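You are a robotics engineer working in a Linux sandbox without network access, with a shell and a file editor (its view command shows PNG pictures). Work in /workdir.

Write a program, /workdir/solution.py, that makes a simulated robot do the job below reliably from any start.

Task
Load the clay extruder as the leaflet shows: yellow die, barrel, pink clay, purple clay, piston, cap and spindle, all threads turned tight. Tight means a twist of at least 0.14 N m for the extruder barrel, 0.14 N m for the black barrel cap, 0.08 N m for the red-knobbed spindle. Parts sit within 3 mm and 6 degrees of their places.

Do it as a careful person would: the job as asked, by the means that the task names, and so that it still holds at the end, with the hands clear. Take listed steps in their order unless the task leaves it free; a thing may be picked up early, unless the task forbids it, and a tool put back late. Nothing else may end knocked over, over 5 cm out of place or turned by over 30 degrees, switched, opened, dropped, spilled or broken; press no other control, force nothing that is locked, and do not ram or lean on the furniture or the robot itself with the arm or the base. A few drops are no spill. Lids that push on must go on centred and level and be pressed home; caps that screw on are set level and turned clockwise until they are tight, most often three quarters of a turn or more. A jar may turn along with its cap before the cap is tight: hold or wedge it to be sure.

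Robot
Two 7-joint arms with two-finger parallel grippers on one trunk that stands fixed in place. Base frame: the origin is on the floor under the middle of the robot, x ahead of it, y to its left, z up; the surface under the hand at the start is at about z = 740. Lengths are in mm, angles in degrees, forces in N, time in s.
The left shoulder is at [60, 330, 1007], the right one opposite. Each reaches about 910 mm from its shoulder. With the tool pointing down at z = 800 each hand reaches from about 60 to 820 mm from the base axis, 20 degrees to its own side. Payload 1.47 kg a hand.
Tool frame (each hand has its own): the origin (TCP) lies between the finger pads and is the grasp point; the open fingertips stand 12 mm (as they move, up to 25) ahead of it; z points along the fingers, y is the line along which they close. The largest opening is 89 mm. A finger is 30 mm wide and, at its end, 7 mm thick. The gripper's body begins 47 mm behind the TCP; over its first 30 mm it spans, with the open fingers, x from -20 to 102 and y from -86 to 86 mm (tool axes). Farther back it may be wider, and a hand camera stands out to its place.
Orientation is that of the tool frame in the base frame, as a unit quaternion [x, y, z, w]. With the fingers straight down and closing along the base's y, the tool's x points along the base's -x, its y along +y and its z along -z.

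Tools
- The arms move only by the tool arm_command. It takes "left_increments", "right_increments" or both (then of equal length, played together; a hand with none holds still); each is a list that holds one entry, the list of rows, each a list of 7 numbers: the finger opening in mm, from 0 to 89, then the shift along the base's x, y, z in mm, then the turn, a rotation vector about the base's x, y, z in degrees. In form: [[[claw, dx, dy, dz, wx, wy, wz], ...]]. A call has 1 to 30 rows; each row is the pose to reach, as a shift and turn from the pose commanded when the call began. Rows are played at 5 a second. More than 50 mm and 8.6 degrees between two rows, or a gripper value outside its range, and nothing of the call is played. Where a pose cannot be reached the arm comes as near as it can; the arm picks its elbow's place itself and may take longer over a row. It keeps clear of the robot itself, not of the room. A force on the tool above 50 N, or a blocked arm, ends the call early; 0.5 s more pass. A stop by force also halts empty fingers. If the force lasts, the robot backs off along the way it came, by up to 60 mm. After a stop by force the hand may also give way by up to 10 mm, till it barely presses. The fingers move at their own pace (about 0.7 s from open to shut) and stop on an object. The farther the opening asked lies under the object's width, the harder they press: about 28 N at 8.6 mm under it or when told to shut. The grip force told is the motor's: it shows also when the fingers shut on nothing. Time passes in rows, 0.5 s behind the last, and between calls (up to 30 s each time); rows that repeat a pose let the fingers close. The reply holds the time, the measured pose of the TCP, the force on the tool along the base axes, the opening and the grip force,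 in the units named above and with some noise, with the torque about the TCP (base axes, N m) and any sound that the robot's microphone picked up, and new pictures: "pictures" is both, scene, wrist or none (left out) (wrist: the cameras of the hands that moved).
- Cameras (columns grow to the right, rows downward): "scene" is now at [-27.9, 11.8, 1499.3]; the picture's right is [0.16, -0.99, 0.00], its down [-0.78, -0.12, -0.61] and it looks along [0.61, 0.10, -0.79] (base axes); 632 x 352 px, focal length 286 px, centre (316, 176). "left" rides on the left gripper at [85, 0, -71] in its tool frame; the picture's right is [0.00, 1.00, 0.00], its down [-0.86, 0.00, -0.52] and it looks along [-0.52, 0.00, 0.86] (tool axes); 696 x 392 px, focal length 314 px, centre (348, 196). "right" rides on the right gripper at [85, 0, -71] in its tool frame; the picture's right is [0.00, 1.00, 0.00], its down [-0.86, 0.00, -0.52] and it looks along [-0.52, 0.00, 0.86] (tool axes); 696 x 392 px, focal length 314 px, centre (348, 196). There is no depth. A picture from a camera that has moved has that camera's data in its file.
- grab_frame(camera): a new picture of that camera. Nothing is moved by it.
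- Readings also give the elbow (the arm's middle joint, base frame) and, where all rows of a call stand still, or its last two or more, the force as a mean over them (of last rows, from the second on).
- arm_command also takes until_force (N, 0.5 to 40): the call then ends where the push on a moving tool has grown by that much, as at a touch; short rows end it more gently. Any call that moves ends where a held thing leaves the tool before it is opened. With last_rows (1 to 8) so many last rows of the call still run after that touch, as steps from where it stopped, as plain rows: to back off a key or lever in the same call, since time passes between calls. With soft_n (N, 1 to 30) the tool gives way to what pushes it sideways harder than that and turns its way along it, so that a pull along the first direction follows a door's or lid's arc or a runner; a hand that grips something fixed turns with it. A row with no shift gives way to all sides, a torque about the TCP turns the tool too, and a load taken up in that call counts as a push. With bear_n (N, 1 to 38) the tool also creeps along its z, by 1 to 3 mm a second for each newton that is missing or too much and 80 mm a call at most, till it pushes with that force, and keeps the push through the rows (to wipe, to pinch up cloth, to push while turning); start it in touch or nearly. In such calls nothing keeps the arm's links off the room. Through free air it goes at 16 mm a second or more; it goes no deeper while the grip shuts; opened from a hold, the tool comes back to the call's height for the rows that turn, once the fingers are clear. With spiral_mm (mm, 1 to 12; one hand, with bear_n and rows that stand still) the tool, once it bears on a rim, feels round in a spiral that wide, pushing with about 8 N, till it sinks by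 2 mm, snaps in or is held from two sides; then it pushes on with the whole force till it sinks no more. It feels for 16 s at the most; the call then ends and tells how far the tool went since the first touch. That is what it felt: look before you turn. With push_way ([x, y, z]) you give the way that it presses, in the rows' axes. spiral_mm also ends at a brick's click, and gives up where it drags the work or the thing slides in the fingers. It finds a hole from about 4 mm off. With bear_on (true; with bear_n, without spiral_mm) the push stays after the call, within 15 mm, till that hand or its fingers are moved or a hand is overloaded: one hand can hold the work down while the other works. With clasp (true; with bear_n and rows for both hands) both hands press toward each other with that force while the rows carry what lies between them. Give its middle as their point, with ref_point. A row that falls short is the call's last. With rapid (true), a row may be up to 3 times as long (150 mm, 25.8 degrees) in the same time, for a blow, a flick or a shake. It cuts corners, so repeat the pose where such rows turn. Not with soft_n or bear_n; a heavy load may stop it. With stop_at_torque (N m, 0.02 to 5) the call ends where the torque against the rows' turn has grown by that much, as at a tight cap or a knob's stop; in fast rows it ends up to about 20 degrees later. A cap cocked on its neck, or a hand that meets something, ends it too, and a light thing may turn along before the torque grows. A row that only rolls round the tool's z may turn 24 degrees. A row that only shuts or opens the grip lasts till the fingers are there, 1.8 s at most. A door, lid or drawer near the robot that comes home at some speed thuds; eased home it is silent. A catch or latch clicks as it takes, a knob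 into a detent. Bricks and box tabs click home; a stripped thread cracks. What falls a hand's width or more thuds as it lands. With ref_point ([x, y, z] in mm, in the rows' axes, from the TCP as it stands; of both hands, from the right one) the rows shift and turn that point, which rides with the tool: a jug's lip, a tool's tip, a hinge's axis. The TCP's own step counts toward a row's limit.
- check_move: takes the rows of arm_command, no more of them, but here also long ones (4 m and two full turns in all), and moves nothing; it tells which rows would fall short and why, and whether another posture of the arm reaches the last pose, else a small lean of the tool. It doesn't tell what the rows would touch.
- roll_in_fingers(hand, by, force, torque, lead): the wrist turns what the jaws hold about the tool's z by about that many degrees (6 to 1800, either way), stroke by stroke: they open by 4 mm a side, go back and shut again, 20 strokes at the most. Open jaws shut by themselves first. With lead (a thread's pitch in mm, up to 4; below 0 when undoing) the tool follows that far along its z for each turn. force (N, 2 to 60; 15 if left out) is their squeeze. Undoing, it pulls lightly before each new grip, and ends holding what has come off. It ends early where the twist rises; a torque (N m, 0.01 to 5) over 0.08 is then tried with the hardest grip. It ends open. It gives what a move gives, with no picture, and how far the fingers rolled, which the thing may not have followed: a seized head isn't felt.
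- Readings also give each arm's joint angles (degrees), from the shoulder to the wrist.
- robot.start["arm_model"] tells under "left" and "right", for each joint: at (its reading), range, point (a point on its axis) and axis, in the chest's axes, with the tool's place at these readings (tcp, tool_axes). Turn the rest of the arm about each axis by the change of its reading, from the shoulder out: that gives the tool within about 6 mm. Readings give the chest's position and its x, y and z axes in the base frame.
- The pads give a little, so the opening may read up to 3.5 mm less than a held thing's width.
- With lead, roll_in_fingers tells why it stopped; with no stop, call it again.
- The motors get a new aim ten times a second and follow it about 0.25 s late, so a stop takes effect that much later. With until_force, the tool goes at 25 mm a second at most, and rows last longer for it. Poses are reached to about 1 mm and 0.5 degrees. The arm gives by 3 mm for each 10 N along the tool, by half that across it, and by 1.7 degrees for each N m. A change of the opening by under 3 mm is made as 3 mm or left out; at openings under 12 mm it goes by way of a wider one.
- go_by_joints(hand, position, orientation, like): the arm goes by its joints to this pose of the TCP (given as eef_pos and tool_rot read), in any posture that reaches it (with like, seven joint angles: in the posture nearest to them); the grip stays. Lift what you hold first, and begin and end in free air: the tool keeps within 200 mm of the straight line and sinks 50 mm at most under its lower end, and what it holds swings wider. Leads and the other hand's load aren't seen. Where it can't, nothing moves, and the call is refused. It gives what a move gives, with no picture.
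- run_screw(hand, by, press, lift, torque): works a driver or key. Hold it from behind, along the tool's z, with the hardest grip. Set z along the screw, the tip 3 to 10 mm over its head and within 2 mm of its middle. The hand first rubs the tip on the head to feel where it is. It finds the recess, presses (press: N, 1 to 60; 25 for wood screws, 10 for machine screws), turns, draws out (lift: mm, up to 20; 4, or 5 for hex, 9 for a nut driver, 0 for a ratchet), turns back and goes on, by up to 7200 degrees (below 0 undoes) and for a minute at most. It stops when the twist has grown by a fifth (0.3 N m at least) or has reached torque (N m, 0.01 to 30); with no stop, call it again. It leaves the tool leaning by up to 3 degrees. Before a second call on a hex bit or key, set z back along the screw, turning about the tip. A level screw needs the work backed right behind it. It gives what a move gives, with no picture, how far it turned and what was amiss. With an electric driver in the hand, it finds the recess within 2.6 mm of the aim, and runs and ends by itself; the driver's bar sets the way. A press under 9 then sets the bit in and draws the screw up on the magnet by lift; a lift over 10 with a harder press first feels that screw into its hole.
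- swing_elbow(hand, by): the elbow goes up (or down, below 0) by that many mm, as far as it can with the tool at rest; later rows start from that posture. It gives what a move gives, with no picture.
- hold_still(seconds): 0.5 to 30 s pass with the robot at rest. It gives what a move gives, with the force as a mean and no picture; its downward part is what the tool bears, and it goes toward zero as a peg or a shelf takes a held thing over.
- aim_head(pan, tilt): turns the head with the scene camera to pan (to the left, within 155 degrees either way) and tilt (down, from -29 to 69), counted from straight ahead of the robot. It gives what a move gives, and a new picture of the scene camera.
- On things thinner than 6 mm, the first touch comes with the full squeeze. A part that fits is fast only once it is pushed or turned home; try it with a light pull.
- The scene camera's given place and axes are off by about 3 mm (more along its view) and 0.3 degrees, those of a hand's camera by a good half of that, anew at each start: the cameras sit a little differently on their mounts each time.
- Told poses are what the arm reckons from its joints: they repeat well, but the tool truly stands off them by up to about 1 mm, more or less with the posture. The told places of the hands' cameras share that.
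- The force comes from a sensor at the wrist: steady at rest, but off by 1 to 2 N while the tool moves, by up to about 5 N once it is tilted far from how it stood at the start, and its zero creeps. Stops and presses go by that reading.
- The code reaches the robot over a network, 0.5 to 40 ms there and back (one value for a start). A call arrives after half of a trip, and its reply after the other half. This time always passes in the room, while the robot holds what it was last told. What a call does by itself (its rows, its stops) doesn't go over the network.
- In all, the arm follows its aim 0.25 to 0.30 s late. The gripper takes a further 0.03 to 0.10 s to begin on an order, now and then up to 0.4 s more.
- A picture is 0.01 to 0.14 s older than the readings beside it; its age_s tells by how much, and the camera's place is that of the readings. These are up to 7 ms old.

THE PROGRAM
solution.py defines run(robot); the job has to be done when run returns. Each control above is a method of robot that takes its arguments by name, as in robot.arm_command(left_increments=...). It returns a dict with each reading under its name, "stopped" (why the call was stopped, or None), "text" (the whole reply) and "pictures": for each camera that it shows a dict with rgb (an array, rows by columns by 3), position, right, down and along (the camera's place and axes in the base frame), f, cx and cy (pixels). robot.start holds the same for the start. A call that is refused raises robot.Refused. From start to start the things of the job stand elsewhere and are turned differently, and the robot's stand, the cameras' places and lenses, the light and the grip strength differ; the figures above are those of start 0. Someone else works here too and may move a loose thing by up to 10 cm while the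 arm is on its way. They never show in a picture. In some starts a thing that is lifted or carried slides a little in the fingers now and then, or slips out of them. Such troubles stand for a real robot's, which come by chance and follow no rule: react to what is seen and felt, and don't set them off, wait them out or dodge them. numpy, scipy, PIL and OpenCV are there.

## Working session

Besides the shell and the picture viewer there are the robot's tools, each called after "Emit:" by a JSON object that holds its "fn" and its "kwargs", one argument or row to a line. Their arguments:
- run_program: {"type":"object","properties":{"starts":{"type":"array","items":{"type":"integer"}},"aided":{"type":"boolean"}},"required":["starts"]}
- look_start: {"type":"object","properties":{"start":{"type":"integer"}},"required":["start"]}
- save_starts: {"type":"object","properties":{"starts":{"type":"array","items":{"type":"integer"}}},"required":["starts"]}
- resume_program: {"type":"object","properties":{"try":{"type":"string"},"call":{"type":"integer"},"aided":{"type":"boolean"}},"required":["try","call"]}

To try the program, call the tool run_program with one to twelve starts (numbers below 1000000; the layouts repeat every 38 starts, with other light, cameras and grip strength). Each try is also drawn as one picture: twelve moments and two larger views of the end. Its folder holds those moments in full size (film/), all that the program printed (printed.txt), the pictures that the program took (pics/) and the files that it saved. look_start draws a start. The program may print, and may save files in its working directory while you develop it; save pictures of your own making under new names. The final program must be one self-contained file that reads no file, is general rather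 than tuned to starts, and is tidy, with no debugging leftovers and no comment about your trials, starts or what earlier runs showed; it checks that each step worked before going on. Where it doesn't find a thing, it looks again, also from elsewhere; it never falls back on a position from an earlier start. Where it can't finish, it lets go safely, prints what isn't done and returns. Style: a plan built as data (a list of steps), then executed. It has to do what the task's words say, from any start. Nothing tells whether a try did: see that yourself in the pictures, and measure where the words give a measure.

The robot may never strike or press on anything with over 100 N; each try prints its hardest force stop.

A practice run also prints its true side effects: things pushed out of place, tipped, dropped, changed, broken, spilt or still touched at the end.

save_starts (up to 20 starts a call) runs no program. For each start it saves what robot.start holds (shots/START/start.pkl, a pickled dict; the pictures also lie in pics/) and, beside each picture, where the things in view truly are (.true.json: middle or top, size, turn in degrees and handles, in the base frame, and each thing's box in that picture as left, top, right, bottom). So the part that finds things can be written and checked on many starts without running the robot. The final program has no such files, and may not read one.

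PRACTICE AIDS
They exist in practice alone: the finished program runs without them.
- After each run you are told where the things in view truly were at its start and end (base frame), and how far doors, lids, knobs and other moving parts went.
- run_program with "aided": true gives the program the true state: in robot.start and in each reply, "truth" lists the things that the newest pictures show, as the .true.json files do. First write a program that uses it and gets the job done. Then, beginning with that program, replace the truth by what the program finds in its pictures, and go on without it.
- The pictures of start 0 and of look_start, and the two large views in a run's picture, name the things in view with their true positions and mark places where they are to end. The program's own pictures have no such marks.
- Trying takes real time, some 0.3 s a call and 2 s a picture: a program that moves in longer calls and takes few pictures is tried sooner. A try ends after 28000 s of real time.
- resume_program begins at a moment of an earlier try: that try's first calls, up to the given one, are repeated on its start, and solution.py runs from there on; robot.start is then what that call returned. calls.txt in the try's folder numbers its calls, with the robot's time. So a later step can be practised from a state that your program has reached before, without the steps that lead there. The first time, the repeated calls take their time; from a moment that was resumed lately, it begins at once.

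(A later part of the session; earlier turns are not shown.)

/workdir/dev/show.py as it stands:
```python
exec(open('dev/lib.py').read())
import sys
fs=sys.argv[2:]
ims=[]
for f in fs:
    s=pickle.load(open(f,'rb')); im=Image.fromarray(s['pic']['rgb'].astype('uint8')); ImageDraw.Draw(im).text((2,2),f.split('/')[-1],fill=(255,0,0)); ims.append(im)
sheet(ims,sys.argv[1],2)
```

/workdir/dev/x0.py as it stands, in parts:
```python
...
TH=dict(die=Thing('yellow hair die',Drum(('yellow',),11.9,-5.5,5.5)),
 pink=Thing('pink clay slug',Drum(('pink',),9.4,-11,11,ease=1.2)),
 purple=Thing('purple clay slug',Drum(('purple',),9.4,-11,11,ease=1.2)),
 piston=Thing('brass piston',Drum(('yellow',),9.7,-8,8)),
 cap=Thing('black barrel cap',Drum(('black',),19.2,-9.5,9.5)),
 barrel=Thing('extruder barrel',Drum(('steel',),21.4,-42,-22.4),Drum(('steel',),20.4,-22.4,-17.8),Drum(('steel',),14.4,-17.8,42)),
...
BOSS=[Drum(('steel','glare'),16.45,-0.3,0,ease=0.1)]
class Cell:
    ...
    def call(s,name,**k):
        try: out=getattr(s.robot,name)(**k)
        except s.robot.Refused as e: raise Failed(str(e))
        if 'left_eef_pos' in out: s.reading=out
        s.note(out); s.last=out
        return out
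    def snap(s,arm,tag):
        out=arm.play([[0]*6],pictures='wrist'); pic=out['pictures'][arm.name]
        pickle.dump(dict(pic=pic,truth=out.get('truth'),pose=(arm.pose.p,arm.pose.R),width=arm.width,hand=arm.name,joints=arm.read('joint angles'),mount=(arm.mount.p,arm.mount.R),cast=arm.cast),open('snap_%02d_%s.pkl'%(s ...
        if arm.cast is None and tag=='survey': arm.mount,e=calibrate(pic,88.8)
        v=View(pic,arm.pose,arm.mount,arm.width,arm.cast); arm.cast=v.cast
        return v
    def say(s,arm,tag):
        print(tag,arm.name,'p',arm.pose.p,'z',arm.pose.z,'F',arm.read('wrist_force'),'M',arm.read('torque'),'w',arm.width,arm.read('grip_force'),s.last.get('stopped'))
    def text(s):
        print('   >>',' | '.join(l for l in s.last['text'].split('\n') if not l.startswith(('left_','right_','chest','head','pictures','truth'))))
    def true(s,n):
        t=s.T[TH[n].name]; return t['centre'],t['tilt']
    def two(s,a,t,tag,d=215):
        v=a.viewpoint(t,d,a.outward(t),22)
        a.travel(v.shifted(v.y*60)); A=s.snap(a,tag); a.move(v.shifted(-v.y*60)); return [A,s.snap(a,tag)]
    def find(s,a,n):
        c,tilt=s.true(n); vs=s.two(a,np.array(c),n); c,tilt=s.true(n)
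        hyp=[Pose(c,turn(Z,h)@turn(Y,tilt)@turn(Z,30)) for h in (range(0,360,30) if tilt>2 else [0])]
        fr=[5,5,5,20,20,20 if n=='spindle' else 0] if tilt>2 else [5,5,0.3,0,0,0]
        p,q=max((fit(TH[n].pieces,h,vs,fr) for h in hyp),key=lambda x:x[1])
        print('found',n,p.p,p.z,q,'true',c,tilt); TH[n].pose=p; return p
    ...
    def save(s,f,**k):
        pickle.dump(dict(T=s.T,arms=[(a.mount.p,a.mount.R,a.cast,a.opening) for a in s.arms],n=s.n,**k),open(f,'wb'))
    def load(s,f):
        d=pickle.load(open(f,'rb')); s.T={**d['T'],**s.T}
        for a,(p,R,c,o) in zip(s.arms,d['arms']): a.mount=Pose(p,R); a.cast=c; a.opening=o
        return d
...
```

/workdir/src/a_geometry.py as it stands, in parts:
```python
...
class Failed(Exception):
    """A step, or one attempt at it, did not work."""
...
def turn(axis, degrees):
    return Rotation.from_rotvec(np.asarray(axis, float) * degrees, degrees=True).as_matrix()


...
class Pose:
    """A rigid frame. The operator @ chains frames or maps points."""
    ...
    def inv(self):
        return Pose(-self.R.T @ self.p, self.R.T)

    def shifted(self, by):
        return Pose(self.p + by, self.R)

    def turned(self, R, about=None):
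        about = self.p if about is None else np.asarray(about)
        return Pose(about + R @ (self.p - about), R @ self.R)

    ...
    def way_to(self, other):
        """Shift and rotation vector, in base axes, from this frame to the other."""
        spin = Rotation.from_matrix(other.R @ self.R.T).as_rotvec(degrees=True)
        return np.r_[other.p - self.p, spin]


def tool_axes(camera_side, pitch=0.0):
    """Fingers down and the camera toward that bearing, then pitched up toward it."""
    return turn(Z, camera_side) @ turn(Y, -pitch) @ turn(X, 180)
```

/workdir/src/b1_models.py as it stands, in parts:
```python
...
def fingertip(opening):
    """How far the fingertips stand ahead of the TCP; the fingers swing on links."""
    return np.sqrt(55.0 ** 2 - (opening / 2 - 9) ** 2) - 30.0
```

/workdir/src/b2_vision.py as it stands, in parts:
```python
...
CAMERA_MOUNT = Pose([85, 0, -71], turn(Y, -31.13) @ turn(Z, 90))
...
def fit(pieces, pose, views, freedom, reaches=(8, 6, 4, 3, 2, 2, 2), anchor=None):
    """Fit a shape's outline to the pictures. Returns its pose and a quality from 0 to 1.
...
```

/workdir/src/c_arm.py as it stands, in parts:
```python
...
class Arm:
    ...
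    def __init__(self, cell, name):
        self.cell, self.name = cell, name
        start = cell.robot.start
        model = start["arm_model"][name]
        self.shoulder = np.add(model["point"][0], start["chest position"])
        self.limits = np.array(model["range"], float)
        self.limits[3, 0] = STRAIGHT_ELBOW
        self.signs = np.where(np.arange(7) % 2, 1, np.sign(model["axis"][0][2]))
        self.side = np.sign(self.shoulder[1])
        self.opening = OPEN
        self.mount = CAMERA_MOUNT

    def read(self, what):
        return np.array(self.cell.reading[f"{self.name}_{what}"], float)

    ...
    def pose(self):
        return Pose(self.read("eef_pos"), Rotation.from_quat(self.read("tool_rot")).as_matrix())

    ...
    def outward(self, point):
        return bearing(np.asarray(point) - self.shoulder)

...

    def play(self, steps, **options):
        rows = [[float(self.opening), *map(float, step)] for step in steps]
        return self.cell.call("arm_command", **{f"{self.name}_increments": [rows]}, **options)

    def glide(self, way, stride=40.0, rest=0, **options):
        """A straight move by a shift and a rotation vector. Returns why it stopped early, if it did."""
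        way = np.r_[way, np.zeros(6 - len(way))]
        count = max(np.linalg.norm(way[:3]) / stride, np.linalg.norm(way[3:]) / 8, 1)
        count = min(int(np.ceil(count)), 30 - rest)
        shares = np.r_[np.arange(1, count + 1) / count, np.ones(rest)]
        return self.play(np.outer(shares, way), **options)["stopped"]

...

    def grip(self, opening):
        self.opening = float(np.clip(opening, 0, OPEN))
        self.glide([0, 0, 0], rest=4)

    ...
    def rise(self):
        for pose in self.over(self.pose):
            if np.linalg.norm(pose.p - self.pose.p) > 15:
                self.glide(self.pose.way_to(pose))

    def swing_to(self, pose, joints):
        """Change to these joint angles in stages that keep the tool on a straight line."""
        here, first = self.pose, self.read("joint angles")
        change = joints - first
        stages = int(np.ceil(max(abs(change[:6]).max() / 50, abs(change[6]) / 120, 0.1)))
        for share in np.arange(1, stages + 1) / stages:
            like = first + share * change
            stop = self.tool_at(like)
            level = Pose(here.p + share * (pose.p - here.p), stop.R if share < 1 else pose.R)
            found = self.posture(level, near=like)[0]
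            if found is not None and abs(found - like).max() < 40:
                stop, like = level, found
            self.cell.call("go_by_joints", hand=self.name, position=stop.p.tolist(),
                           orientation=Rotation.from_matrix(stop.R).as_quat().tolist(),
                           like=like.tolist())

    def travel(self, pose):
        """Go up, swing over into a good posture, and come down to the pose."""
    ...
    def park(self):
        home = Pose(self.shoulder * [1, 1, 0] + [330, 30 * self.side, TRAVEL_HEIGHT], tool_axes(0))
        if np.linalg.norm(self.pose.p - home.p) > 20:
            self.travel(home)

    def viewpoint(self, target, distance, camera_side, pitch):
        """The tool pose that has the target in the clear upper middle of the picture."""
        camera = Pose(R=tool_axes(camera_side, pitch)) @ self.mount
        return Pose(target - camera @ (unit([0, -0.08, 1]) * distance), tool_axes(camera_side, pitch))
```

Emit:
{"fn": "run_program", "kwargs": {
  "starts": [37]
}}

```text
start 37: the program ran to its end; ended at 78 s after 58 calls; force stops 0; side effects: none; picture: runs/013_start37/film.png
truly, at the start (base frame, mm): yellow hair die middle [575.0, 216.0, 754.0], turned 58.0 degrees; pink clay slug middle [527.0, 6.0, 760.0], turned 91.0 degrees; purple clay slug middle [498.0, 168.0, 760.0], turned -104.0 degrees; brass piston middle [462.0, -154.0, 757.0], turned -100.0 degrees; extruder barrel middle [715.0, -67.0, 768.0], turned 112.0 degrees; black barrel cap middle [467.0, 286.0, 758.0], turned 116.0 degrees; red-knobbed spindle middle [627.0, -169.0, 760.0], turned -37.0 degrees; extruder stand middle [581.0, 100.0, 783.0], turned -90.0 degrees; brown work board middle [595.0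, 100.0, 759.0], turned -90.0 degrees
truly, at the end (base frame, mm): yellow hair die middle [575.0, 216.0, 754.0], turned 58.0 degrees; pink clay slug middle [527.0, 6.0, 760.0], turned 91.0 degrees; purple clay slug middle [498.0, 168.0, 760.0], turned -104.0 degrees; brass piston middle [462.0, -154.0, 757.0], turned -100.0 degrees; extruder barrel middle [715.0, -67.0, 768.0], turned 112.0 degrees; black barrel cap middle [467.0, 286.0, 758.0], turned 116.0 degrees; red-knobbed spindle middle [627.0, -169.0, 760.0], turned -37.0 degrees; extruder stand middle [581.0, 100.0, 783.0], turned -90.0 degrees; brown work board middle [595.0, 100.0, 759.0], turned -90.0 degrees; green rope die middle [640.0, 255.0, 754.0], turned -90.0 degrees; red ribbon die middle [695.0, 285.0, 754.0], turned -90.0 degrees; extruder leaflet middle [886.0, 74.0, 873.0], turned -89.0 degrees
1.2  -0.4  39.3  -0.14 -0.09  0.18]
hold [ 1.2  -0.4  39.3  -0.14 -0.09  0.18]
hold [ 1.2  -0.4  39.3  -0.14 -0.09  0.18]
step [  0.   0. -40.] err [-0.5  -0.8   0.6   0.02  0.11 -0.  ]
step [0. 0. 0.] err [-0.5 -0.7  0.3  0.   0.   0. ]
step [0. 0. 0.] err [-0.5  -0.7   0.2   0.02  0.11 -0.  ]
step [0. 0. 0.] err [-0.5 -0.7  0.2  0.   0.   0. ]
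step [0.5 0.  0. ] err [-0.2  -0.4   0.3   0.02  0.11 -0.  ]
step [0.5 0.  0. ] err [-0.7 -0.4  0.3  0.   0.   0. ]
step [0.5 0.  0. ] err [ 0.  -0.1  0.1  0.   0.   0. ]
step [0.5 0.  0. ] err [-0.5 -0.1  0.1  0.   0.   0. ]
step [-0.5  0.   0. ] err [ 0.  -0.1  0.1  0.   0.   0. ]
step [-0.5  0.   0. ] err [-0.8  -0.3   0.2   0.02  0.11 -0.  ]
step [-0.5  0.   0. ] err [-0.3 -0.2  0.2  0.   0.   0. ]
step [-0.5  0.   0. ] err [ 0.2  -0.2   0.2   0.02  0.11 -0.  ]
step [-0.5  0.   0. ] err [-0.3 -0.6  0.4  0.   0.   0. ]
step [-0.5  0.   0. ] err [ 0.2  -0.7   0.3   0.02  0.11 -0.  ]
step [0.  0.5 0. ] err [0.2 0.  0.3 0.  0.  0. ]
step [0.  0.5 0. ] err [ 0.2  -0.6   0.2   0.02  0.11 -0.  ]
step [0.  0.5 0. ] err [-0.1 -0.1  0.3  0.   0.   0. ]
step [0.  0.5 0. ] err [ 0.  -0.6  0.2  0.   0.   0. ]
step [ 0.  -0.5  0. ] err [ 0.   -0.1   0.2   0.02  0.11 -0.  ]
step [ 0.  -0.5  0. ] err [ 0.2  -0.7   0.1   0.02  0.11 -0.  ]
step [ 0.  -0.5  0. ] err [ 0.2 -0.1  0.1  0.   0.   0. ]
step [ 0.  -0.5  0. ] err [-0.7  -0.9   0.    0.   -0.   -0.14]
step [ 0.  0. 20.] err [-0.4 -0.5  0.5  0.   0.   0. ]
step [  0.   0. -10.] err [-0.3 -0.5  0.7  0.   0.   0. ]
step [  0.   0. -10.] err [-0.1  -0.4   0.1   0.02  0.11 -0.  ]
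step [  0.   0. -10.] err [-0.6 -1.   0.5  0.   0.   0. ]
step [ 0.  0. 30.] err [-0.1 -0.8  0.5  0.   0.   0. ]
step [  0.   0. -10.] err [-0.2  -0.3   0.1   0.02  0.11 -0.  ]
step [ 0.  0. -5.] err [-0.1  -0.2   0.    0.02  0.11 -0.  ]
  miss [-0.3   0.2  -0.7  -0.36 -0.04  0.41]
  miss [-0.1  -0.4   0.1   0.14  0.09 -0.18]
  miss [ 0.4   0.4   0.    0.14  0.09 -0.18]
  miss [-0.5   0.4  -0.1  -0.36 -0.04  0.29]
  miss [ 0.8  -0.7   0.1   0.14  0.09 -0.18]
  miss [-0.5  -0.5  -1.3   0.16  0.2  -0.18]
  miss [ 0.3   0.6   0.6  -0.34  0.07  0.29]
  miss [-0.8   0.4  -0.1   0.37 -0.43 -0.18]
  miss [ 0.6  -0.6  -0.1  -0.31  0.19 -0.18]
  miss [-0.4   0.    0.    0.27  0.17  0.29]
  miss [-0.1  -0.6   1.   -0.34  0.07 -0.18]
  miss [-0.4   0.3  -0.5   0.05  0.22 -0.18]
  miss [-0.6   0.3  -0.4   0.29 -0.3   0.29]
  miss [ 0.9  -0.3   0.5   0.16  0.2  -0.18]
  miss [-0.5   0.3  -0.3  -0.34  0.07 -0.18]
```

```bash
cd /workdir; cat > dev/e6.py <<'E'
def run(robot):
    c=Cell(robot); a=c.L
    a.park(); a.travel(a.viewpoint(np.array([610,170,745]),400,0,31)); c.snap(a,'survey')
    g=a.viewpoint(np.array([575,100,817]),150,-25,26); a.travel(g)
    cmd=np.zeros(3); base=a.pose
    for d in [[0.3,0,0]]*8+[[0,0.3,0]]*8+[[-0.3,0,0]]*6:
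        a.glide(d,rest=1); cmd+=d; v=c.snap(a,'b'); pic=c.last['pictures']['left']
        p,q=fit(BOSS,Pose([575,100,817]),[v],[5,5,0,0,0,0])
        v.camera=Pose(pic['position'],np.array([pic['right'],pic['down'],pic['along']]).T)
        p2,q=fit(BOSS,Pose([575,100,817]),[v],[5,5,0,0,0,0])
        print(cmd[:2],(a.pose.p-base.p),'boss',p.p[:2],p2.p[:2],a.read('joint angles'))
    print(pic['position'],pic['right'],c.reading['left_tool_rot'])
E
./mk dev/x0.py dev/e6.py
```

```text
591 solution.py
```

Emit:
{"fn": "run_program", "kwargs": {
  "starts": [37],
  "aided": true
}}

```text
start 37: the program ran to its end; ended at 54 s after 51 calls; force stops 0; side effects: none; picture: runs/014_start37/film.png
truly, at the start (base frame, mm): yellow hair die middle [575.0, 216.0, 754.0], turned 58.0 degrees; pink clay slug middle [527.0, 6.0, 760.0], turned 91.0 degrees; purple clay slug middle [498.0, 168.0, 760.0], turned -104.0 degrees; brass piston middle [462.0, -154.0, 757.0], turned -100.0 degrees; extruder barrel middle [715.0, -67.0, 768.0], turned 112.0 degrees; black barrel cap middle [467.0, 286.0, 758.0], turned 116.0 degrees; red-knobbed spindle middle [627.0, -169.0, 760.0], turned -37.0 degrees; extruder stand middle [581.0, 100.0, 783.0], turned -90.0 degrees; brown work board middle [595.0, 100.0, 759.0], turned -90.0 degrees
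truly, at the end (base frame, mm): yellow hair die middle [575.0, 216.0, 754.0], turned 58.0 degrees; pink clay slug middle [527.0, 6.0, 760.0], turned 91.0 degrees; purple clay slug middle [498.0, 168.0, 760.0], turned -104.0 degrees; brass piston middle [462.0, -154.0, 757.0], turned -100.0 degrees; extruder barrel middle [715.0, -67.0, 768.0], turned 112.0 degrees; black barrel cap middle [467.0, 286.0, 758.0], turned 116.0 degrees; red-knobbed spindle middle [627.0, -169.0, 760.0], turned -37.0 degrees; extruder stand middle [581.0, 100.0, 783.0], turned -90.0 degrees; brown work board middle [595.0, 100.0, 759.0], turned -90.0 degrees; green rope die middle [640.0, 255.0, 754.0], turned -90.0 degrees; red ribbon die middle [695.0, 285.0, 754.0], turned -90.0 degrees; extruder leaflet middle [886.0, 74.0, 873.0], turned -89.0 degrees
[0.3 0. ] [0.4 0.  0.5] boss [574.75 100.16] [574.99  98.43] [ 29.    5.7  -4.4 138.8   5.4   9.5  -5.6]
[0.6 0. ] [0.4 0.  0.5] boss [574.76 100.15] [574.98  98.45] [ 29.    5.7  -4.4 138.8   5.4   9.5  -5.6]
[0.9 0. ] [1.2 0.2 0.3] boss [574.59 100.15] [574.91  98.42] [ 28.9   5.8  -4.4 138.6   5.5   9.5  -5.8]
[1.2 0. ] [1.2 0.2 0.3] boss [574.58 100.14] [574.91  98.38] [ 28.9   5.8  -4.4 138.6   5.5   9.5  -5.8]
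[1.5 0. ] [1.2 0.2 0.3] boss [574.6  100.14] [574.93  98.44] [ 28.9   5.8  -4.4 138.6   5.5   9.5  -5.8]
[1.8 0. ] [ 2.6 -0.4  0.2] boss [574.79 100.3 ] [575.13  98.36] [ 28.9   6.   -4.4 138.3   5.5   9.6  -5.8]
[2.1 0. ] [ 2.6 -0.4  0.2] boss [574.79 100.3 ] [575.12  98.4 ] [ 28.9   6.   -4.4 138.3   5.5   9.6  -5.8]
[2.4 0. ] [ 2.6 -0.4  0.2] boss [574.79 100.3 ] [575.13  98.39] [ 28.9   6.   -4.4 138.3   5.5   9.6  -5.8]
[2.4 0.3] [ 2.6 -0.4  0.2] boss [574.79 100.3 ] [575.13  98.38] [ 28.9   6.   -4.4 138.3   5.5   9.6  -5.8]
[2.4 0.6] [2.3 0.2 0.4] boss [574.73  99.93] [575.32  98.28] [ 28.8   6.   -4.3 138.4   5.7   9.6  -6. ]
[2.4 0.9] [2.3 0.2 0.4] boss [574.73  99.9 ] [575.31  98.24] [ 28.8   6.   -4.3 138.4   5.7   9.6  -6. ]
[2.4 1.2] [2.3 0.3 0.4] boss [574.72 100.  ] [575.3   98.26] [ 28.8   6.   -4.3 138.4   5.7   9.6  -6. ]
[2.4 1.5] [2.9 1.8 0.3] boss [574.58 100.29] [574.97  98.39] [ 28.6   6.   -4.3 138.4   6.    9.6  -6.5]
[2.4 1.8] [2.9 1.7 0.3] boss [574.6 100.2] [574.97  98.39] [ 28.6   6.   -4.3 138.4   6.    9.6  -6.5]
[2.4 2.1] [2.9 1.8 0.3] boss [574.6  100.29] [574.98  98.4 ] [ 28.6   6.   -4.3 138.4   6.    9.6  -6.5]
[2.4 2.4] [2.8 2.7 0.3] boss [574.7  100.21] [575.09  98.24] [ 28.5   5.9  -4.2 138.5   6.2   9.6  -6.7]
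[2.1 2.4] [2.8 2.6 0.3] boss [574.7  100.11] [575.05  98.22] [ 28.5   5.9  -4.2 138.5   6.2   9.6  -6.7]
[1.8 2.4] [1.7 2.3 0.2] boss [574.59 100.03] [575.14  98.52] [ 28.5   5.8  -4.3 138.7   6.    9.5  -6.5]
[1.5 2.4] [1.7 2.3 0.2] boss [574.6  100.03] [575.14  98.54] [ 28.5   5.8  -4.3 138.7   6.    9.5  -6.5]
[1.2 2.4] [1.7 2.3 0.1] boss [574.6  100.03] [575.15  98.54] [ 28.5   5.8  -4.3 138.7   6.    9.5  -6.5]
[0.9 2.4] [1.7 2.3 0.2] boss [574.58 100.01] [575.13  98.52] [ 28.5   5.8  -4.3 138.7   6.    9.5  -6.5]
[0.6 2.4] [0.8 2.3 0.4] boss [574.67 100.26] [574.92  98.54] [ 28.6   5.6  -4.3 138.9   5.8   9.5  -6.3]
[576.7 100.5 972.2] [-0.43 -0.9   0.  ] [0.951, -0.213, 0.22, 0.051]
```

```bash
cd /workdir
python - <<'E'
s=open('/workdir/src/c_arm.py').read()
old=s[s.index('    def play(self'):s.index('    def grip(self')]
new='''    def call(self, control, aim=None, **arguments):
        """Run a control, and keep track of the pose that the arm has been told to hold."""
        reply = self.cell.call(control, **arguments)
        held = aim is not None and not reply["stopped"] and abs(aim.way_to(self.pose)).max() < 3
        self.aim = aim if held else self.pose
        return reply

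    def play(self, steps, **options):
        rows = [[float(self.opening), *map(float, step)] for step in steps]
        end = self.aim.turned(turn(steps[-1][3:], 1)).shifted(steps[-1][:3])
        yields = options.keys() & {"bear_n", "soft_n", "ref_point"}
        return self.call("arm_command", None if yields else end,
                         **{f"{self.name}_increments": [rows]}, **options)

    def glide(self, way, stride=40.0, rest=0, **options):
        """A straight move by a shift and a rotation vector. Returns why it stopped early, if it did."""
        way = np.r_[way, np.zeros(6 - len(way))]
        count = max(np.linalg.norm(way[:3]) / stride, np.linalg.norm(way[3:]) / 8, 1)
        count = min(int(np.ceil(count)), 30 - rest)
        shares = np.r_[np.arange(1, count + 1) / count, np.ones(rest)]
        return self.play(np.outer(shares, way), **options)["stopped"]

    def move(self, pose, stride=40.0, **options):
        """A straight move through free air, which has to arrive."""
        stopped = self.glide(self.aim.way_to(pose), stride, **options)
        miss = self.pose.way_to(pose)
        if stopped or np.linalg.norm(miss[:3]) > 6 or np.linalg.norm(miss[3:]) > 3:
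            raise Failed(f"the {self.name} arm did not arrive ({stopped or 'out of reach'})")

'''
s=s.replace(old,new)
s=s.replace("        self.mount = CAMERA_MOUNT\n","        self.mount = CAMERA_MOUNT\n        self.aim = self.pose\n")
s=s.replace('''            self.cell.call("go_by_joints", hand=self.name, position=stop.p.tolist(),
                           orientation=Rotation.from_matrix(stop.R).as_quat().tolist(),
                           like=like.tolist())''','''            self.call("go_by_joints", stop, hand=self.name, position=stop.p.tolist(),
                      orientation=Rotation.from_matrix(stop.R).as_quat().tolist(), like=like.tolist())''')
s=s.replace("self.glide(self.pose.way_to(pose))","self.glide(self.aim.way_to(pose))")
open('/workdir/src/c_arm.py','w').write(s)
E
cat > dev/e7.py <<'E'
def run(robot):
    c=Cell(robot); S=c.load('/workdir/runs/012_start37/state.pkl'); A,B=c.R,c.L
    A.grip(89); A.park()
    boss=S['boss']; h=np.array([-1,0,45.]); R=tool_axes(B.outward(boss)-60)
    g=Pose(boss+[0,0,42+12]-R@h,R)
    B.travel(g.shifted([0,0,20])); B.move(g,rest=1); c.say(B,'over'); print('want',g.p); c.snap(B,'over'); print(c.true('barrel'))
    B.glide([0,0,-30],stride=2,until_force=3); c.say(B,'down'); print('bottom',(B.pose@h)[2]-42); c.snap(B,'down'); print(c.true('barrel'))
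    B.play([[0]*6]*4,bear_n=5); c.say(B,'bear'); c.text(); print('bottom',(B.pose@h)[2]-42)
    for k in range(4):
        B.play([[0,0,0,0,0,-12*i] for i in range(1,5)],bear_n=5,stop_at_torque=0.1,ref_point=list(B.pose.R@h)); c.say(B,'turn'); c.text(); print('bottom',(B.pose@h)[2]-42)
    c.snap(B,'turned'); print(c.T['extruder barrel'])
    c.save('state.pkl',boss=boss)
    out=B.call('roll_in_fingers',hand='left',by=720,force=20,torque=0.2,lead=2); c.say(B,'roll'); c.text()
    B.opening=B.width; c.snap(B,'rolled'); print(c.T['extruder barrel'])
E
./mk dev/x0.py dev/e7.py
```

```text
595 solution.py
```

Emit:
{"fn": "resume_program", "kwargs": {
  "try": "012_start37",
  "call": 111,
  "aided": true
}}

```text
start 37: the program ran to its end; ended at 244 s after 22 calls; force stops 0; side effects: none; picture: runs/015_start37/film.png
truly, at the start (base frame, mm): yellow hair die middle [575.0, 216.0, 754.0], turned 58.0 degrees; pink clay slug middle [527.0, 6.0, 760.0], turned 91.0 degrees; purple clay slug middle [498.0, 168.0, 760.0], turned -104.0 degrees; brass piston middle [462.0, -154.0, 757.0], turned -100.0 degrees; extruder barrel middle [715.0, -67.0, 768.0], turned 112.0 degrees; black barrel cap middle [467.0, 286.0, 758.0], turned 116.0 degrees; red-knobbed spindle middle [627.0, -169.0, 760.0], turned -37.0 degrees; extruder stand middle [581.0, 100.0, 783.0], turned -90.0 degrees; brown work board middle [595.0, 100.0, 759.0], turned -90.0 degrees
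truly, at the end (base frame, mm): pink clay slug middle [527.0, 6.0, 760.0], turned 91.0 degrees; purple clay slug middle [498.0, 168.0, 760.0], turned -105.0 degrees; brass piston middle [462.0, -154.0, 757.0], turned -100.0 degrees; extruder barrel middle [575.0, 100.0, 849.0], turned 20.0 degrees; black barrel cap middle [467.0, 286.0, 758.0], turned 116.0 degrees; red-knobbed spindle middle [627.0, -169.0, 760.0], turned -37.0 degrees; extruder stand middle [581.0, 100.0, 783.0], turned -90.0 degrees; brown work board middle [595.0, 100.0, 759.0], turned -90.0 degrees; green rope die middle [640.0, 255.0, 754.0], turned -90.0 degrees; red ribbon die middle [695.0, 285.0, 754.0], turned -90.0 degrees; extruder leaflet middle [886.0, 74.0, 873.0], turned -89.0 degrees
over left p [574.6  98.6 915.9] z [-0.  0. -1.] F [ 0.2  0.2 -0.9] M [-0.04  0.03  0.01] w 28.5 27.9 None
want [574.5   98.99 915.87]
([574.0, 100.0, 871.0], 0)
down left p [575.1  98.5 898.2] z [-0. -0. -1.] F [ 1.7 -0.9 -0.2] M [-0.11  0.01  0.01] w 28.5 28.1 stopped in row 10 (left hand): the force on the tool changed by as much as was asked; the commanded pose now lies on the row's line, as far along as the tool got
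bottom 811.2003296377281
([575.0, 100.0, 853.0], 0)
bear left p [575.2  98.6 898.2] z [-0. -0. -1.] F [-0.4 -1.2  4.6] M [-0.04  0.1   0.01] w 28.5 27.9 None
   >> time: 178.7 | left joints allow a turn about the tool's z of: [120.0, -270.0]
bottom 811.2003296377281
turn left p [574.1  98.7 898.1] z [-0. -0. -1.] F [-1.1 -1.7  4.9] M [0.   0.06 0.03] w 28.5 27.6 None
   >> time: 180.1 | left joints allow a turn about the tool's z of: [100.0, -320.0]
bottom 811.0982643094375
turn left p [573.5 100.  897.8] z [-0.  0. -1.] F [-1.1 -0.3  3.7] M [-0.03  0.04  0.03] w 28.5 27.9 None
   >> time: 181.5 | left joints allow a turn about the tool's z of: [30.0, -360.0]
bottom 810.7984580138778
turn left p [573.6 101.3 897.3] z [ 0.01  0.   -1.  ] F [ 1.  -0.8  0.4] M [ 0.06 -0.13  0.03] w 28.5 28.4 None
   >> time: 182.9 | left joints allow a turn about the tool's z of: [0.0, -360.0]
bottom 810.3050157692746
turn left p [573.7 101.7 897.3] z [ 0.  0. -1.] F [-0.9  0.6  2.6] M [ 0.09 -0.09  0.02] w 28.5 28.6 None
   >> time: 184.0 | left hand out of reach, approached as far as the arm can: row 2 (row 2: joint 7 at its end (1 is at the shoulder); short by 0.0 mm and 12.0 degrees) | left joints allow a turn about the tool's z of: [0.0, -360.0]
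bottom 810.3009120383056
{'name': 'extruder barrel', 'centre': [575.0, 100.0, 853.0], 'size': [42.0, 42.0, 84.0], 'yaw': 20.0, 'tilt': 0, 'foot_top_z': [811.0, 895.0]}
roll left p [574.6 100.4 892.4] z [-0.01  0.01 -1.  ] F [0.1 0.4 0. ] M [-0.06  0.03  0.  ] w 44.1 0.1 None
   >> time: 242.9 | fingers rolled: 720.0 | strokes: 6
{'name': 'extruder barrel', 'centre': [575.0, 100.0, 849.0], 'size': [42.0, 42.0, 84.0], 'yaw': 20.0, 'tilt': 0, 'foot_top_z': [807.0, 891.0]}
```

```bash
cd /workdir
tail -2 runs/015_start37/calls.txt; cat > dev/e8.py <<'E'
def run(robot):
    c=Cell(robot); S=c.load('/workdir/runs/015_start37/state.pkl'); A,B=c.R,c.L
    B.opening=44; boss=S['boss']
    for k in range(2):
        out=B.call('roll_in_fingers',hand='left',by=900,force=20,torque=0.2,lead=2); c.say(B,'roll'); c.text(); print({k:v for k,v in out.items() if not k.startswith(('left','right','chest','head','text','truth'))})
        B.opening=B.width; c.snap(B,'rolled'); print(c.T['extruder barrel'])
    B.glide([0,0,50]); B.grip(89)
    m=np.array(c.true('barrel')[0])+[0,0,42]; c.two(B,m,'mouth',160)
    for n,w in (('pink',19),('purple',19)):
        d=c.find(B,n); R=tool_axes(B.outward(d.p)+(90 if n=='pink' else 0))
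        g=Pose([*d.p[:2],749+12+fingertip(w)],R)
        B.travel(g.shifted([0,0,50])); B.grip(40); B.move(g); B.grip(w-2 if n=='pink' else w-3); c.say(B,'grip')
        held=B.pose.inv()@d
        B.glide([0,0,30]); c.say(B,'lift'); v=c.snap(B,'held')
        p,q=fit(TH[n].pieces,B.pose@held,[v],[3,3,1,3,3,0]); print(held.p,(B.pose.inv()@p).p,(B.pose.inv()@p).z,q,c.true(n))
        R=tool_axes(B.outward(boss)); g=Pose(np.r_[boss[:2],m[2]+11+8]-R@held.p,R); B.travel(g.shifted([0,0,20])); B.move(g); c.snap(B,'over')
        B.glide([0,0,-18],stride=2,until_force=2); c.say(B,'down'); print('bottom',(B.pose@held).p-[0,0,11],m)
        B.grip(34); c.text(); B.glide([0,0,40]); c.snap(B,'after'); print(c.true(n)); B.grip(89); c.two(B,m,'in',160); print(c.true(n))
    c.save('state.pkl',boss=boss,m=m)
E
./mk dev/x0.py dev/e8.py
```

```text
132 242.9 s roll_in_fingers
133 243.7 s arm_command
600 solution.py
```

Emit:
{"fn": "resume_program", "kwargs": {
  "try": "015_start37",
  "call": 133,
  "aided": true
}}

```text
start 37: the program crashed; ended at 314 s after 30 calls; force stops 0; side effects: barrel is still touched; picture: runs/016_start37/film.png
truly, at the start (base frame, mm): yellow hair die middle [575.0, 216.0, 754.0], turned 58.0 degrees; pink clay slug middle [527.0, 6.0, 760.0], turned 91.0 degrees; purple clay slug middle [498.0, 168.0, 760.0], turned -104.0 degrees; brass piston middle [462.0, -154.0, 757.0], turned -100.0 degrees; extruder barrel middle [715.0, -67.0, 768.0], turned 112.0 degrees; black barrel cap middle [467.0, 286.0, 758.0], turned 116.0 degrees; red-knobbed spindle middle [627.0, -169.0, 760.0], turned -37.0 degrees; extruder stand middle [581.0, 100.0, 783.0], turned -90.0 degrees; brown work board middle [595.0, 100.0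, 759.0], turned -90.0 degrees
truly, at the end (base frame, mm): pink clay slug middle [527.0, 6.0, 760.0], turned 91.0 degrees; purple clay slug middle [498.0, 168.0, 760.0], turned -105.0 degrees; brass piston middle [462.0, -154.0, 757.0], turned -100.0 degrees; extruder barrel middle [573.0, 102.0, 847.0], turned 175.0 degrees; black barrel cap middle [467.0, 286.0, 758.0], turned 116.0 degrees; red-knobbed spindle middle [627.0, -169.0, 760.0], turned -37.0 degrees; extruder stand middle [579.0, 102.0, 783.0], turned -91.0 degrees; brown work board middle [595.0, 100.0, 759.0], turned -90.0 degrees; green rope die middle [640.0, 255.0, 754.0], turned -90.0 degrees; red ribbon die middle [695.0, 285.0, 754.0], turned -90.0 degrees; extruder leaflet middle [886.0, 74.0, 873.0], turned -89.0 degrees
roll left p [574.8  99.1 891.1] z [-0.    0.01 -1.  ] F [-0.1  0.4  0.1] M [-0.08 -0.03  0.  ] w 44.1 0.1 the twist at the wrist rose to the torque asked for
   >> time: 268.3 | fingers rolled: 175.0 | strokes: 4 | stopped: the twist at the wrist rose to the torque asked for
{'stopped': 'the twist at the wrist rose to the torque asked for', 'time': 268.3, 'fingers rolled': 175.0, 'strokes': 4, 'pictures': {}}
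{'name': 'extruder barrel', 'centre': [575.0, 100.0, 847.0], 'size': [42.0, 42.0, 84.0], 'yaw': 175.0, 'tilt': 0, 'foot_top_z': [805.0, 889.0]}
roll left p [574.7  99.  890.9] z [-0.    0.01 -1.  ] F [-0.1  0.5 -0.1] M [-0.1   0.    0.01] w 44.1 0.2 the twist at the wrist rose to the torque asked for
   >> time: 280.8 | fingers rolled: 1.0 | strokes: 2 | stopped: the twist at the wrist rose to the torque asked for
{'stopped': 'the twist at the wrist rose to the torque asked for', 'time': 280.8, 'fingers rolled': 1.0, 'strokes': 2, 'pictures': {}}
{'name': 'extruder barrel', 'centre': [575.0, 100.0, 847.0], 'size': [42.0, 42.0, 84.0], 'yaw': 175.0, 'tilt': 0, 'foot_top_z': [805.0, 889.0]}
found pink [526.47   6.1  759.91] [-0. -0.  1.] 0.9015392585681833 true [527.0, 6.0, 760.0] 0
Traceback (most recent call last):
  File "solution.py", line 593, in run
    B.travel(g.shifted([0,0,50])); B.grip(40); B.move(g); B.grip(w-2 if n=='pink' else w-3); c.say(B,'grip')
                                               ~~~~~~^^^
  File "solution.py", line 448, in move
    raise Failed(f"the {self.name} arm did not arrive ({stopped or 'out of reach'})")
<run_path>.Failed: the left arm did not arrive (out of reach)
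```

```bash
cd /workdir
sed -n '133,140p' runs/016_start37/calls.txt; cat > dev/e8.py <<'E'
def run(robot):
    c=Cell(robot); S=c.load('/workdir/runs/015_start37/state.pkl'); A,B=c.R,c.L
    B.opening=44; boss=S['boss']
    B.glide([0,0,50]); B.grip(89)
    m=np.array([575,100,889.]); c.two(B,m,'mouth',160)
    for n,w,side in (('pink',19,-120),('purple',19,90),('piston',20,-90)):
        d=c.find(B,n); R=tool_axes(side); hf=TH[n].half
        g=Pose([*d.p[:2],749+hf+1+fingertip(w)],R)
        B.travel(g.shifted([0,0,50])); B.grip(40); B.move(g); B.grip(w-2 if n=='pink' else w-3); c.say(B,'grip')
        held=B.pose.inv()@d
        B.glide([0,0,30]); c.say(B,'lift'); v=c.snap(B,'held')
        p,q=fit(TH[n].pieces,B.pose@held,[v],[3,3,1,3,3,0]); print(held.p,(B.pose.inv()@p).p,(B.pose.inv()@p).z,q,c.true(n))
        R=tool_axes(B.outward(boss)); g=Pose(np.r_[boss[:2],m[2]+hf+8]-R@held.p,R); B.travel(g.shifted([0,0,20])); B.move(g); c.snap(B,'over')
        B.glide([0,0,-8-hf],stride=2,until_force=2); c.say(B,'down'); print('bottom',(B.pose@held).p-[0,0,hf],m)
        B.grip(34); c.text(); B.glide([0,0,40]); c.snap(B,'after'); B.grip(89); c.two(B,m,'in',160); print(c.true(n))
    c.save('state.pkl',boss=boss,m=m)
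E
./mk dev/x0.py dev/e8.py
```

```text
133 243.7 s arm_command
134 268.3 s roll_in_fingers
135 269.1 s arm_command
136 280.8 s roll_in_fingers
137 281.6 s arm_command
138 282.8 s arm_command
139 284.8 s arm_command
140 285.9 s arm_command
597 solution.py
```

Emit:
{"fn": "resume_program", "kwargs": {
  "try": "016_start37",
  "call": 137,
  "aided": true
}}

```text
start 37: the program ran to its end; ended at 437 s after 128 calls; force stops 0; side effects: none; picture: runs/017_start37/film.png
truly, at the start (base frame, mm): yellow hair die middle [575.0, 216.0, 754.0], turned 58.0 degrees; pink clay slug middle [527.0, 6.0, 760.0], turned 91.0 degrees; purple clay slug middle [498.0, 168.0, 760.0], turned -104.0 degrees; brass piston middle [462.0, -154.0, 757.0], turned -100.0 degrees; extruder barrel middle [715.0, -67.0, 768.0], turned 112.0 degrees; black barrel cap middle [467.0, 286.0, 758.0], turned 116.0 degrees; red-knobbed spindle middle [627.0, -169.0, 760.0], turned -37.0 degrees; extruder stand middle [581.0, 100.0, 783.0], turned -90.0 degrees; brown work board middle [595.0, 100.0, 759.0], turned -90.0 degrees
truly, at the end (base frame, mm): brass piston middle [572.0, 104.0, 892.0], turned -27.0 degrees; extruder barrel middle [573.0, 103.0, 847.0], turned 173.0 degrees; black barrel cap middle [467.0, 286.0, 758.0], turned 116.0 degrees; red-knobbed spindle middle [627.0, -169.0, 760.0], turned -37.0 degrees; extruder stand middle [579.0, 102.0, 783.0], turned -92.0 degrees; brown work board middle [595.0, 100.0, 759.0], turned -90.0 degrees; green rope die middle [640.0, 255.0, 754.0], turned -90.0 degrees; red ribbon die middle [695.0, 285.0, 754.0], turned -90.0 degrees; extruder leaflet middle [886.0, 74.0, 873.0], turned -89.0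 degrees
nd pink [526.55   6.13 760.03] [ 0. -0.  1.] 0.8857421169854008 true [527.0, 6.0, 760.0] 0
grip left p [526.5   6.7 786.1] z [ 0. -0. -1.] F [ 0.   0.3 -0.1] M [-0.06 -0.01  0.01] w 18.3 17.4 None
lift left p [526.2   7.1 815.6] z [ 0.  0. -1.] F [-0.2  0.4  0.1] M [-0.07 -0.03  0.01] w 18.3 17.9 None
[ 0.44 -0.28 26.07] [-0.46 -0.04 26.07] [ 0.   -0.01 -1.  ] 0.9001349094142721 ([526.0, 6.0, 790.0], 0)
down left p [573.9  99.9 925.7] z [-0. -0. -1.] F [-0.2  0.7  0.2] M [-0.06  0.03  0.  ] w 18.3 17.5 stopped in row 6 (left hand): the force on the tool changed by as much as was asked; the commanded pose now lies on the row's line, as far along as the tool got
bottom [574.36  99.94 888.62] [575. 100. 889.]
   >> time: 328.4 | left joints allow a turn about the tool's z of: [180.0, -180.0]
([574.0, 103.0, 836.0], 0)
found purple [497.4  167.82 759.93] [ 0. -0.  1.] 0.9164446148486325 true [498.0, 168.0, 760.0] 0
grip left p [496.8 167.7 785.7] z [-0. -0. -1.] F [0.1 0.3 0.1] M [-0.06  0.02  0.01] w 18.3 18.5 None
lift left p [496.9 167.4 815.7] z [-0. -0. -1.] F [0.  0.3 0. ] M [-0.06  0.01  0.01] w 18.3 18.3 None
[ 0.16  0.63 25.77] [-0.38  0.03 25.8 ] [ 0.01 -0.01 -1.  ] 0.90286264475226 ([497.0, 168.0, 790.0], 1)
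down left p [574.7 100.8 926.6] z [-0.  0. -1.] F [-0.4  0.6  0. ] M [-0.04  0.    0.01] w 18.3 18.3 stopped in row 6 (left hand): the force on the tool changed by as much as was asked; the commanded pose now lies on the row's line, as far along as the tool got
bottom [574.54 100.22 889.83] [575. 100. 889.]
   >> time: 376.1 | left joints allow a turn about the tool's z of: [180.0, -180.0]
([573.0, 102.0, 858.0], 0)
found piston [ 461.53 -153.7   756.89] [ 0. -0.  1.] 0.7097016497035583 true [462.0, -154.0, 757.0] 0
grip left p [ 461.7 -153.5  783.3] z [ 0. -0. -1.] F [-0.1  0.5  0.2] M [-0.04 -0.01 -0.01] w 19.5 18.6 None
lift left p [ 461.3 -153.8  813.6] z [ 0. -0. -1.] F [-0.1  0.4 -0.6] M [-0.08 -0.01  0.02] w 19.5 18.5 None
[ 0.2   0.17 26.41] [-0.2  -0.11 26.1 ] [ 0.   -0.01 -1.  ] 0.9251599762179575 ([461.0, -154.0, 787.0], 0)
down left p [574.3 100.4 925. ] z [-0. -0. -1.] F [0.2 0.1 0.3] M [-0.06 -0.04  0.  ] w 19.5 18.6 stopped in row 5 (left hand): the force on the tool changed by as much as was asked; the commanded pose now lies on the row's line, as far along as the tool got
bottom [574.4  100.11 890.6 ] [575. 100. 889.]
   >> time: 425.1 | left joints allow a turn about the tool's z of: [180.0, -180.0]
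([572.0, 104.0, 892.0], 29)
```

```bash
cd /workdir; python - <<'E'
import pickle,glob
for f in sorted(glob.glob('runs/017_start37/snap*')):
    s=pickle.load(open(f,'rb')); print(f[-18:],s['pose'][0].round(),[t['centre'] for t in s['truth'] if 'stand' in t['name']])
E
python dev/show.py v/a.png runs/017_start37/snap_0[0567]*.pkl runs/017_start37/snap_1[349]*.pkl runs/017_start37/snap_2[1]*.pkl
```

```text
/snap_00_mouth.pkl [514.  61. 956.] [[581.0, 100.0, 783.0]]
/snap_01_mouth.pkl [563. 170. 956.] [[581.0, 100.0, 783.0]]
7/snap_02_pink.pkl [464. -24. 882.] [[581.0, 100.0, 783.0]]
7/snap_03_pink.pkl [529.  71. 880.] [[579.0, 102.0, 784.0]]
7/snap_04_held.pkl [526.   6. 816.] [[579.0, 102.0, 783.0]]
7/snap_05_over.pkl [574. 100. 934.] [[579.0, 102.0, 783.0]]
/snap_06_after.pkl [573. 100. 966.] [[579.0, 102.0, 783.0]]
t37/snap_07_in.pkl [514.  61. 956.] [[579.0, 102.0, 783.0]]
t37/snap_08_in.pkl [563. 170. 956.] [[579.0, 102.0, 783.0]]
snap_09_purple.pkl [444. 122. 882.] [[579.0, 102.0, 783.0]]
snap_10_purple.pkl [485. 235. 882.] [[579.0, 102.0, 783.0]]
7/snap_11_held.pkl [497. 167. 815.] [[579.0, 102.0, 783.0]]
7/snap_12_over.pkl [574. 101. 934.] [[579.0, 102.0, 783.0]]
/snap_13_after.pkl [575. 101. 967.] [[579.0, 102.0, 783.0]]
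t37/snap_14_in.pkl [514.  60. 956.] [[579.0, 102.0, 783.0]]
t37/snap_15_in.pkl [563. 170. 956.] [[579.0, 102.0, 783.0]]
snap_16_piston.pkl [ 392. -166.  879.] [[579.0, 102.0, 783.0]]
snap_17_piston.pkl [485. -90. 879.] [[579.0, 102.0, 783.0]]
7/snap_18_held.pkl [ 461. -154.  813.] [[579.0, 102.0, 783.0]]
7/snap_19_over.pkl [574. 100. 932.] [[579.0, 102.0, 783.0]]
/snap_20_after.pkl [574. 100. 965.] [[579.0, 102.0, 783.0]]
t37/snap_21_in.pkl [514.  60. 956.] [[579.0, 102.0, 783.0]]
t37/snap_22_in.pkl [563. 170. 956.] [[579.0, 102.0, 783.0]]
```

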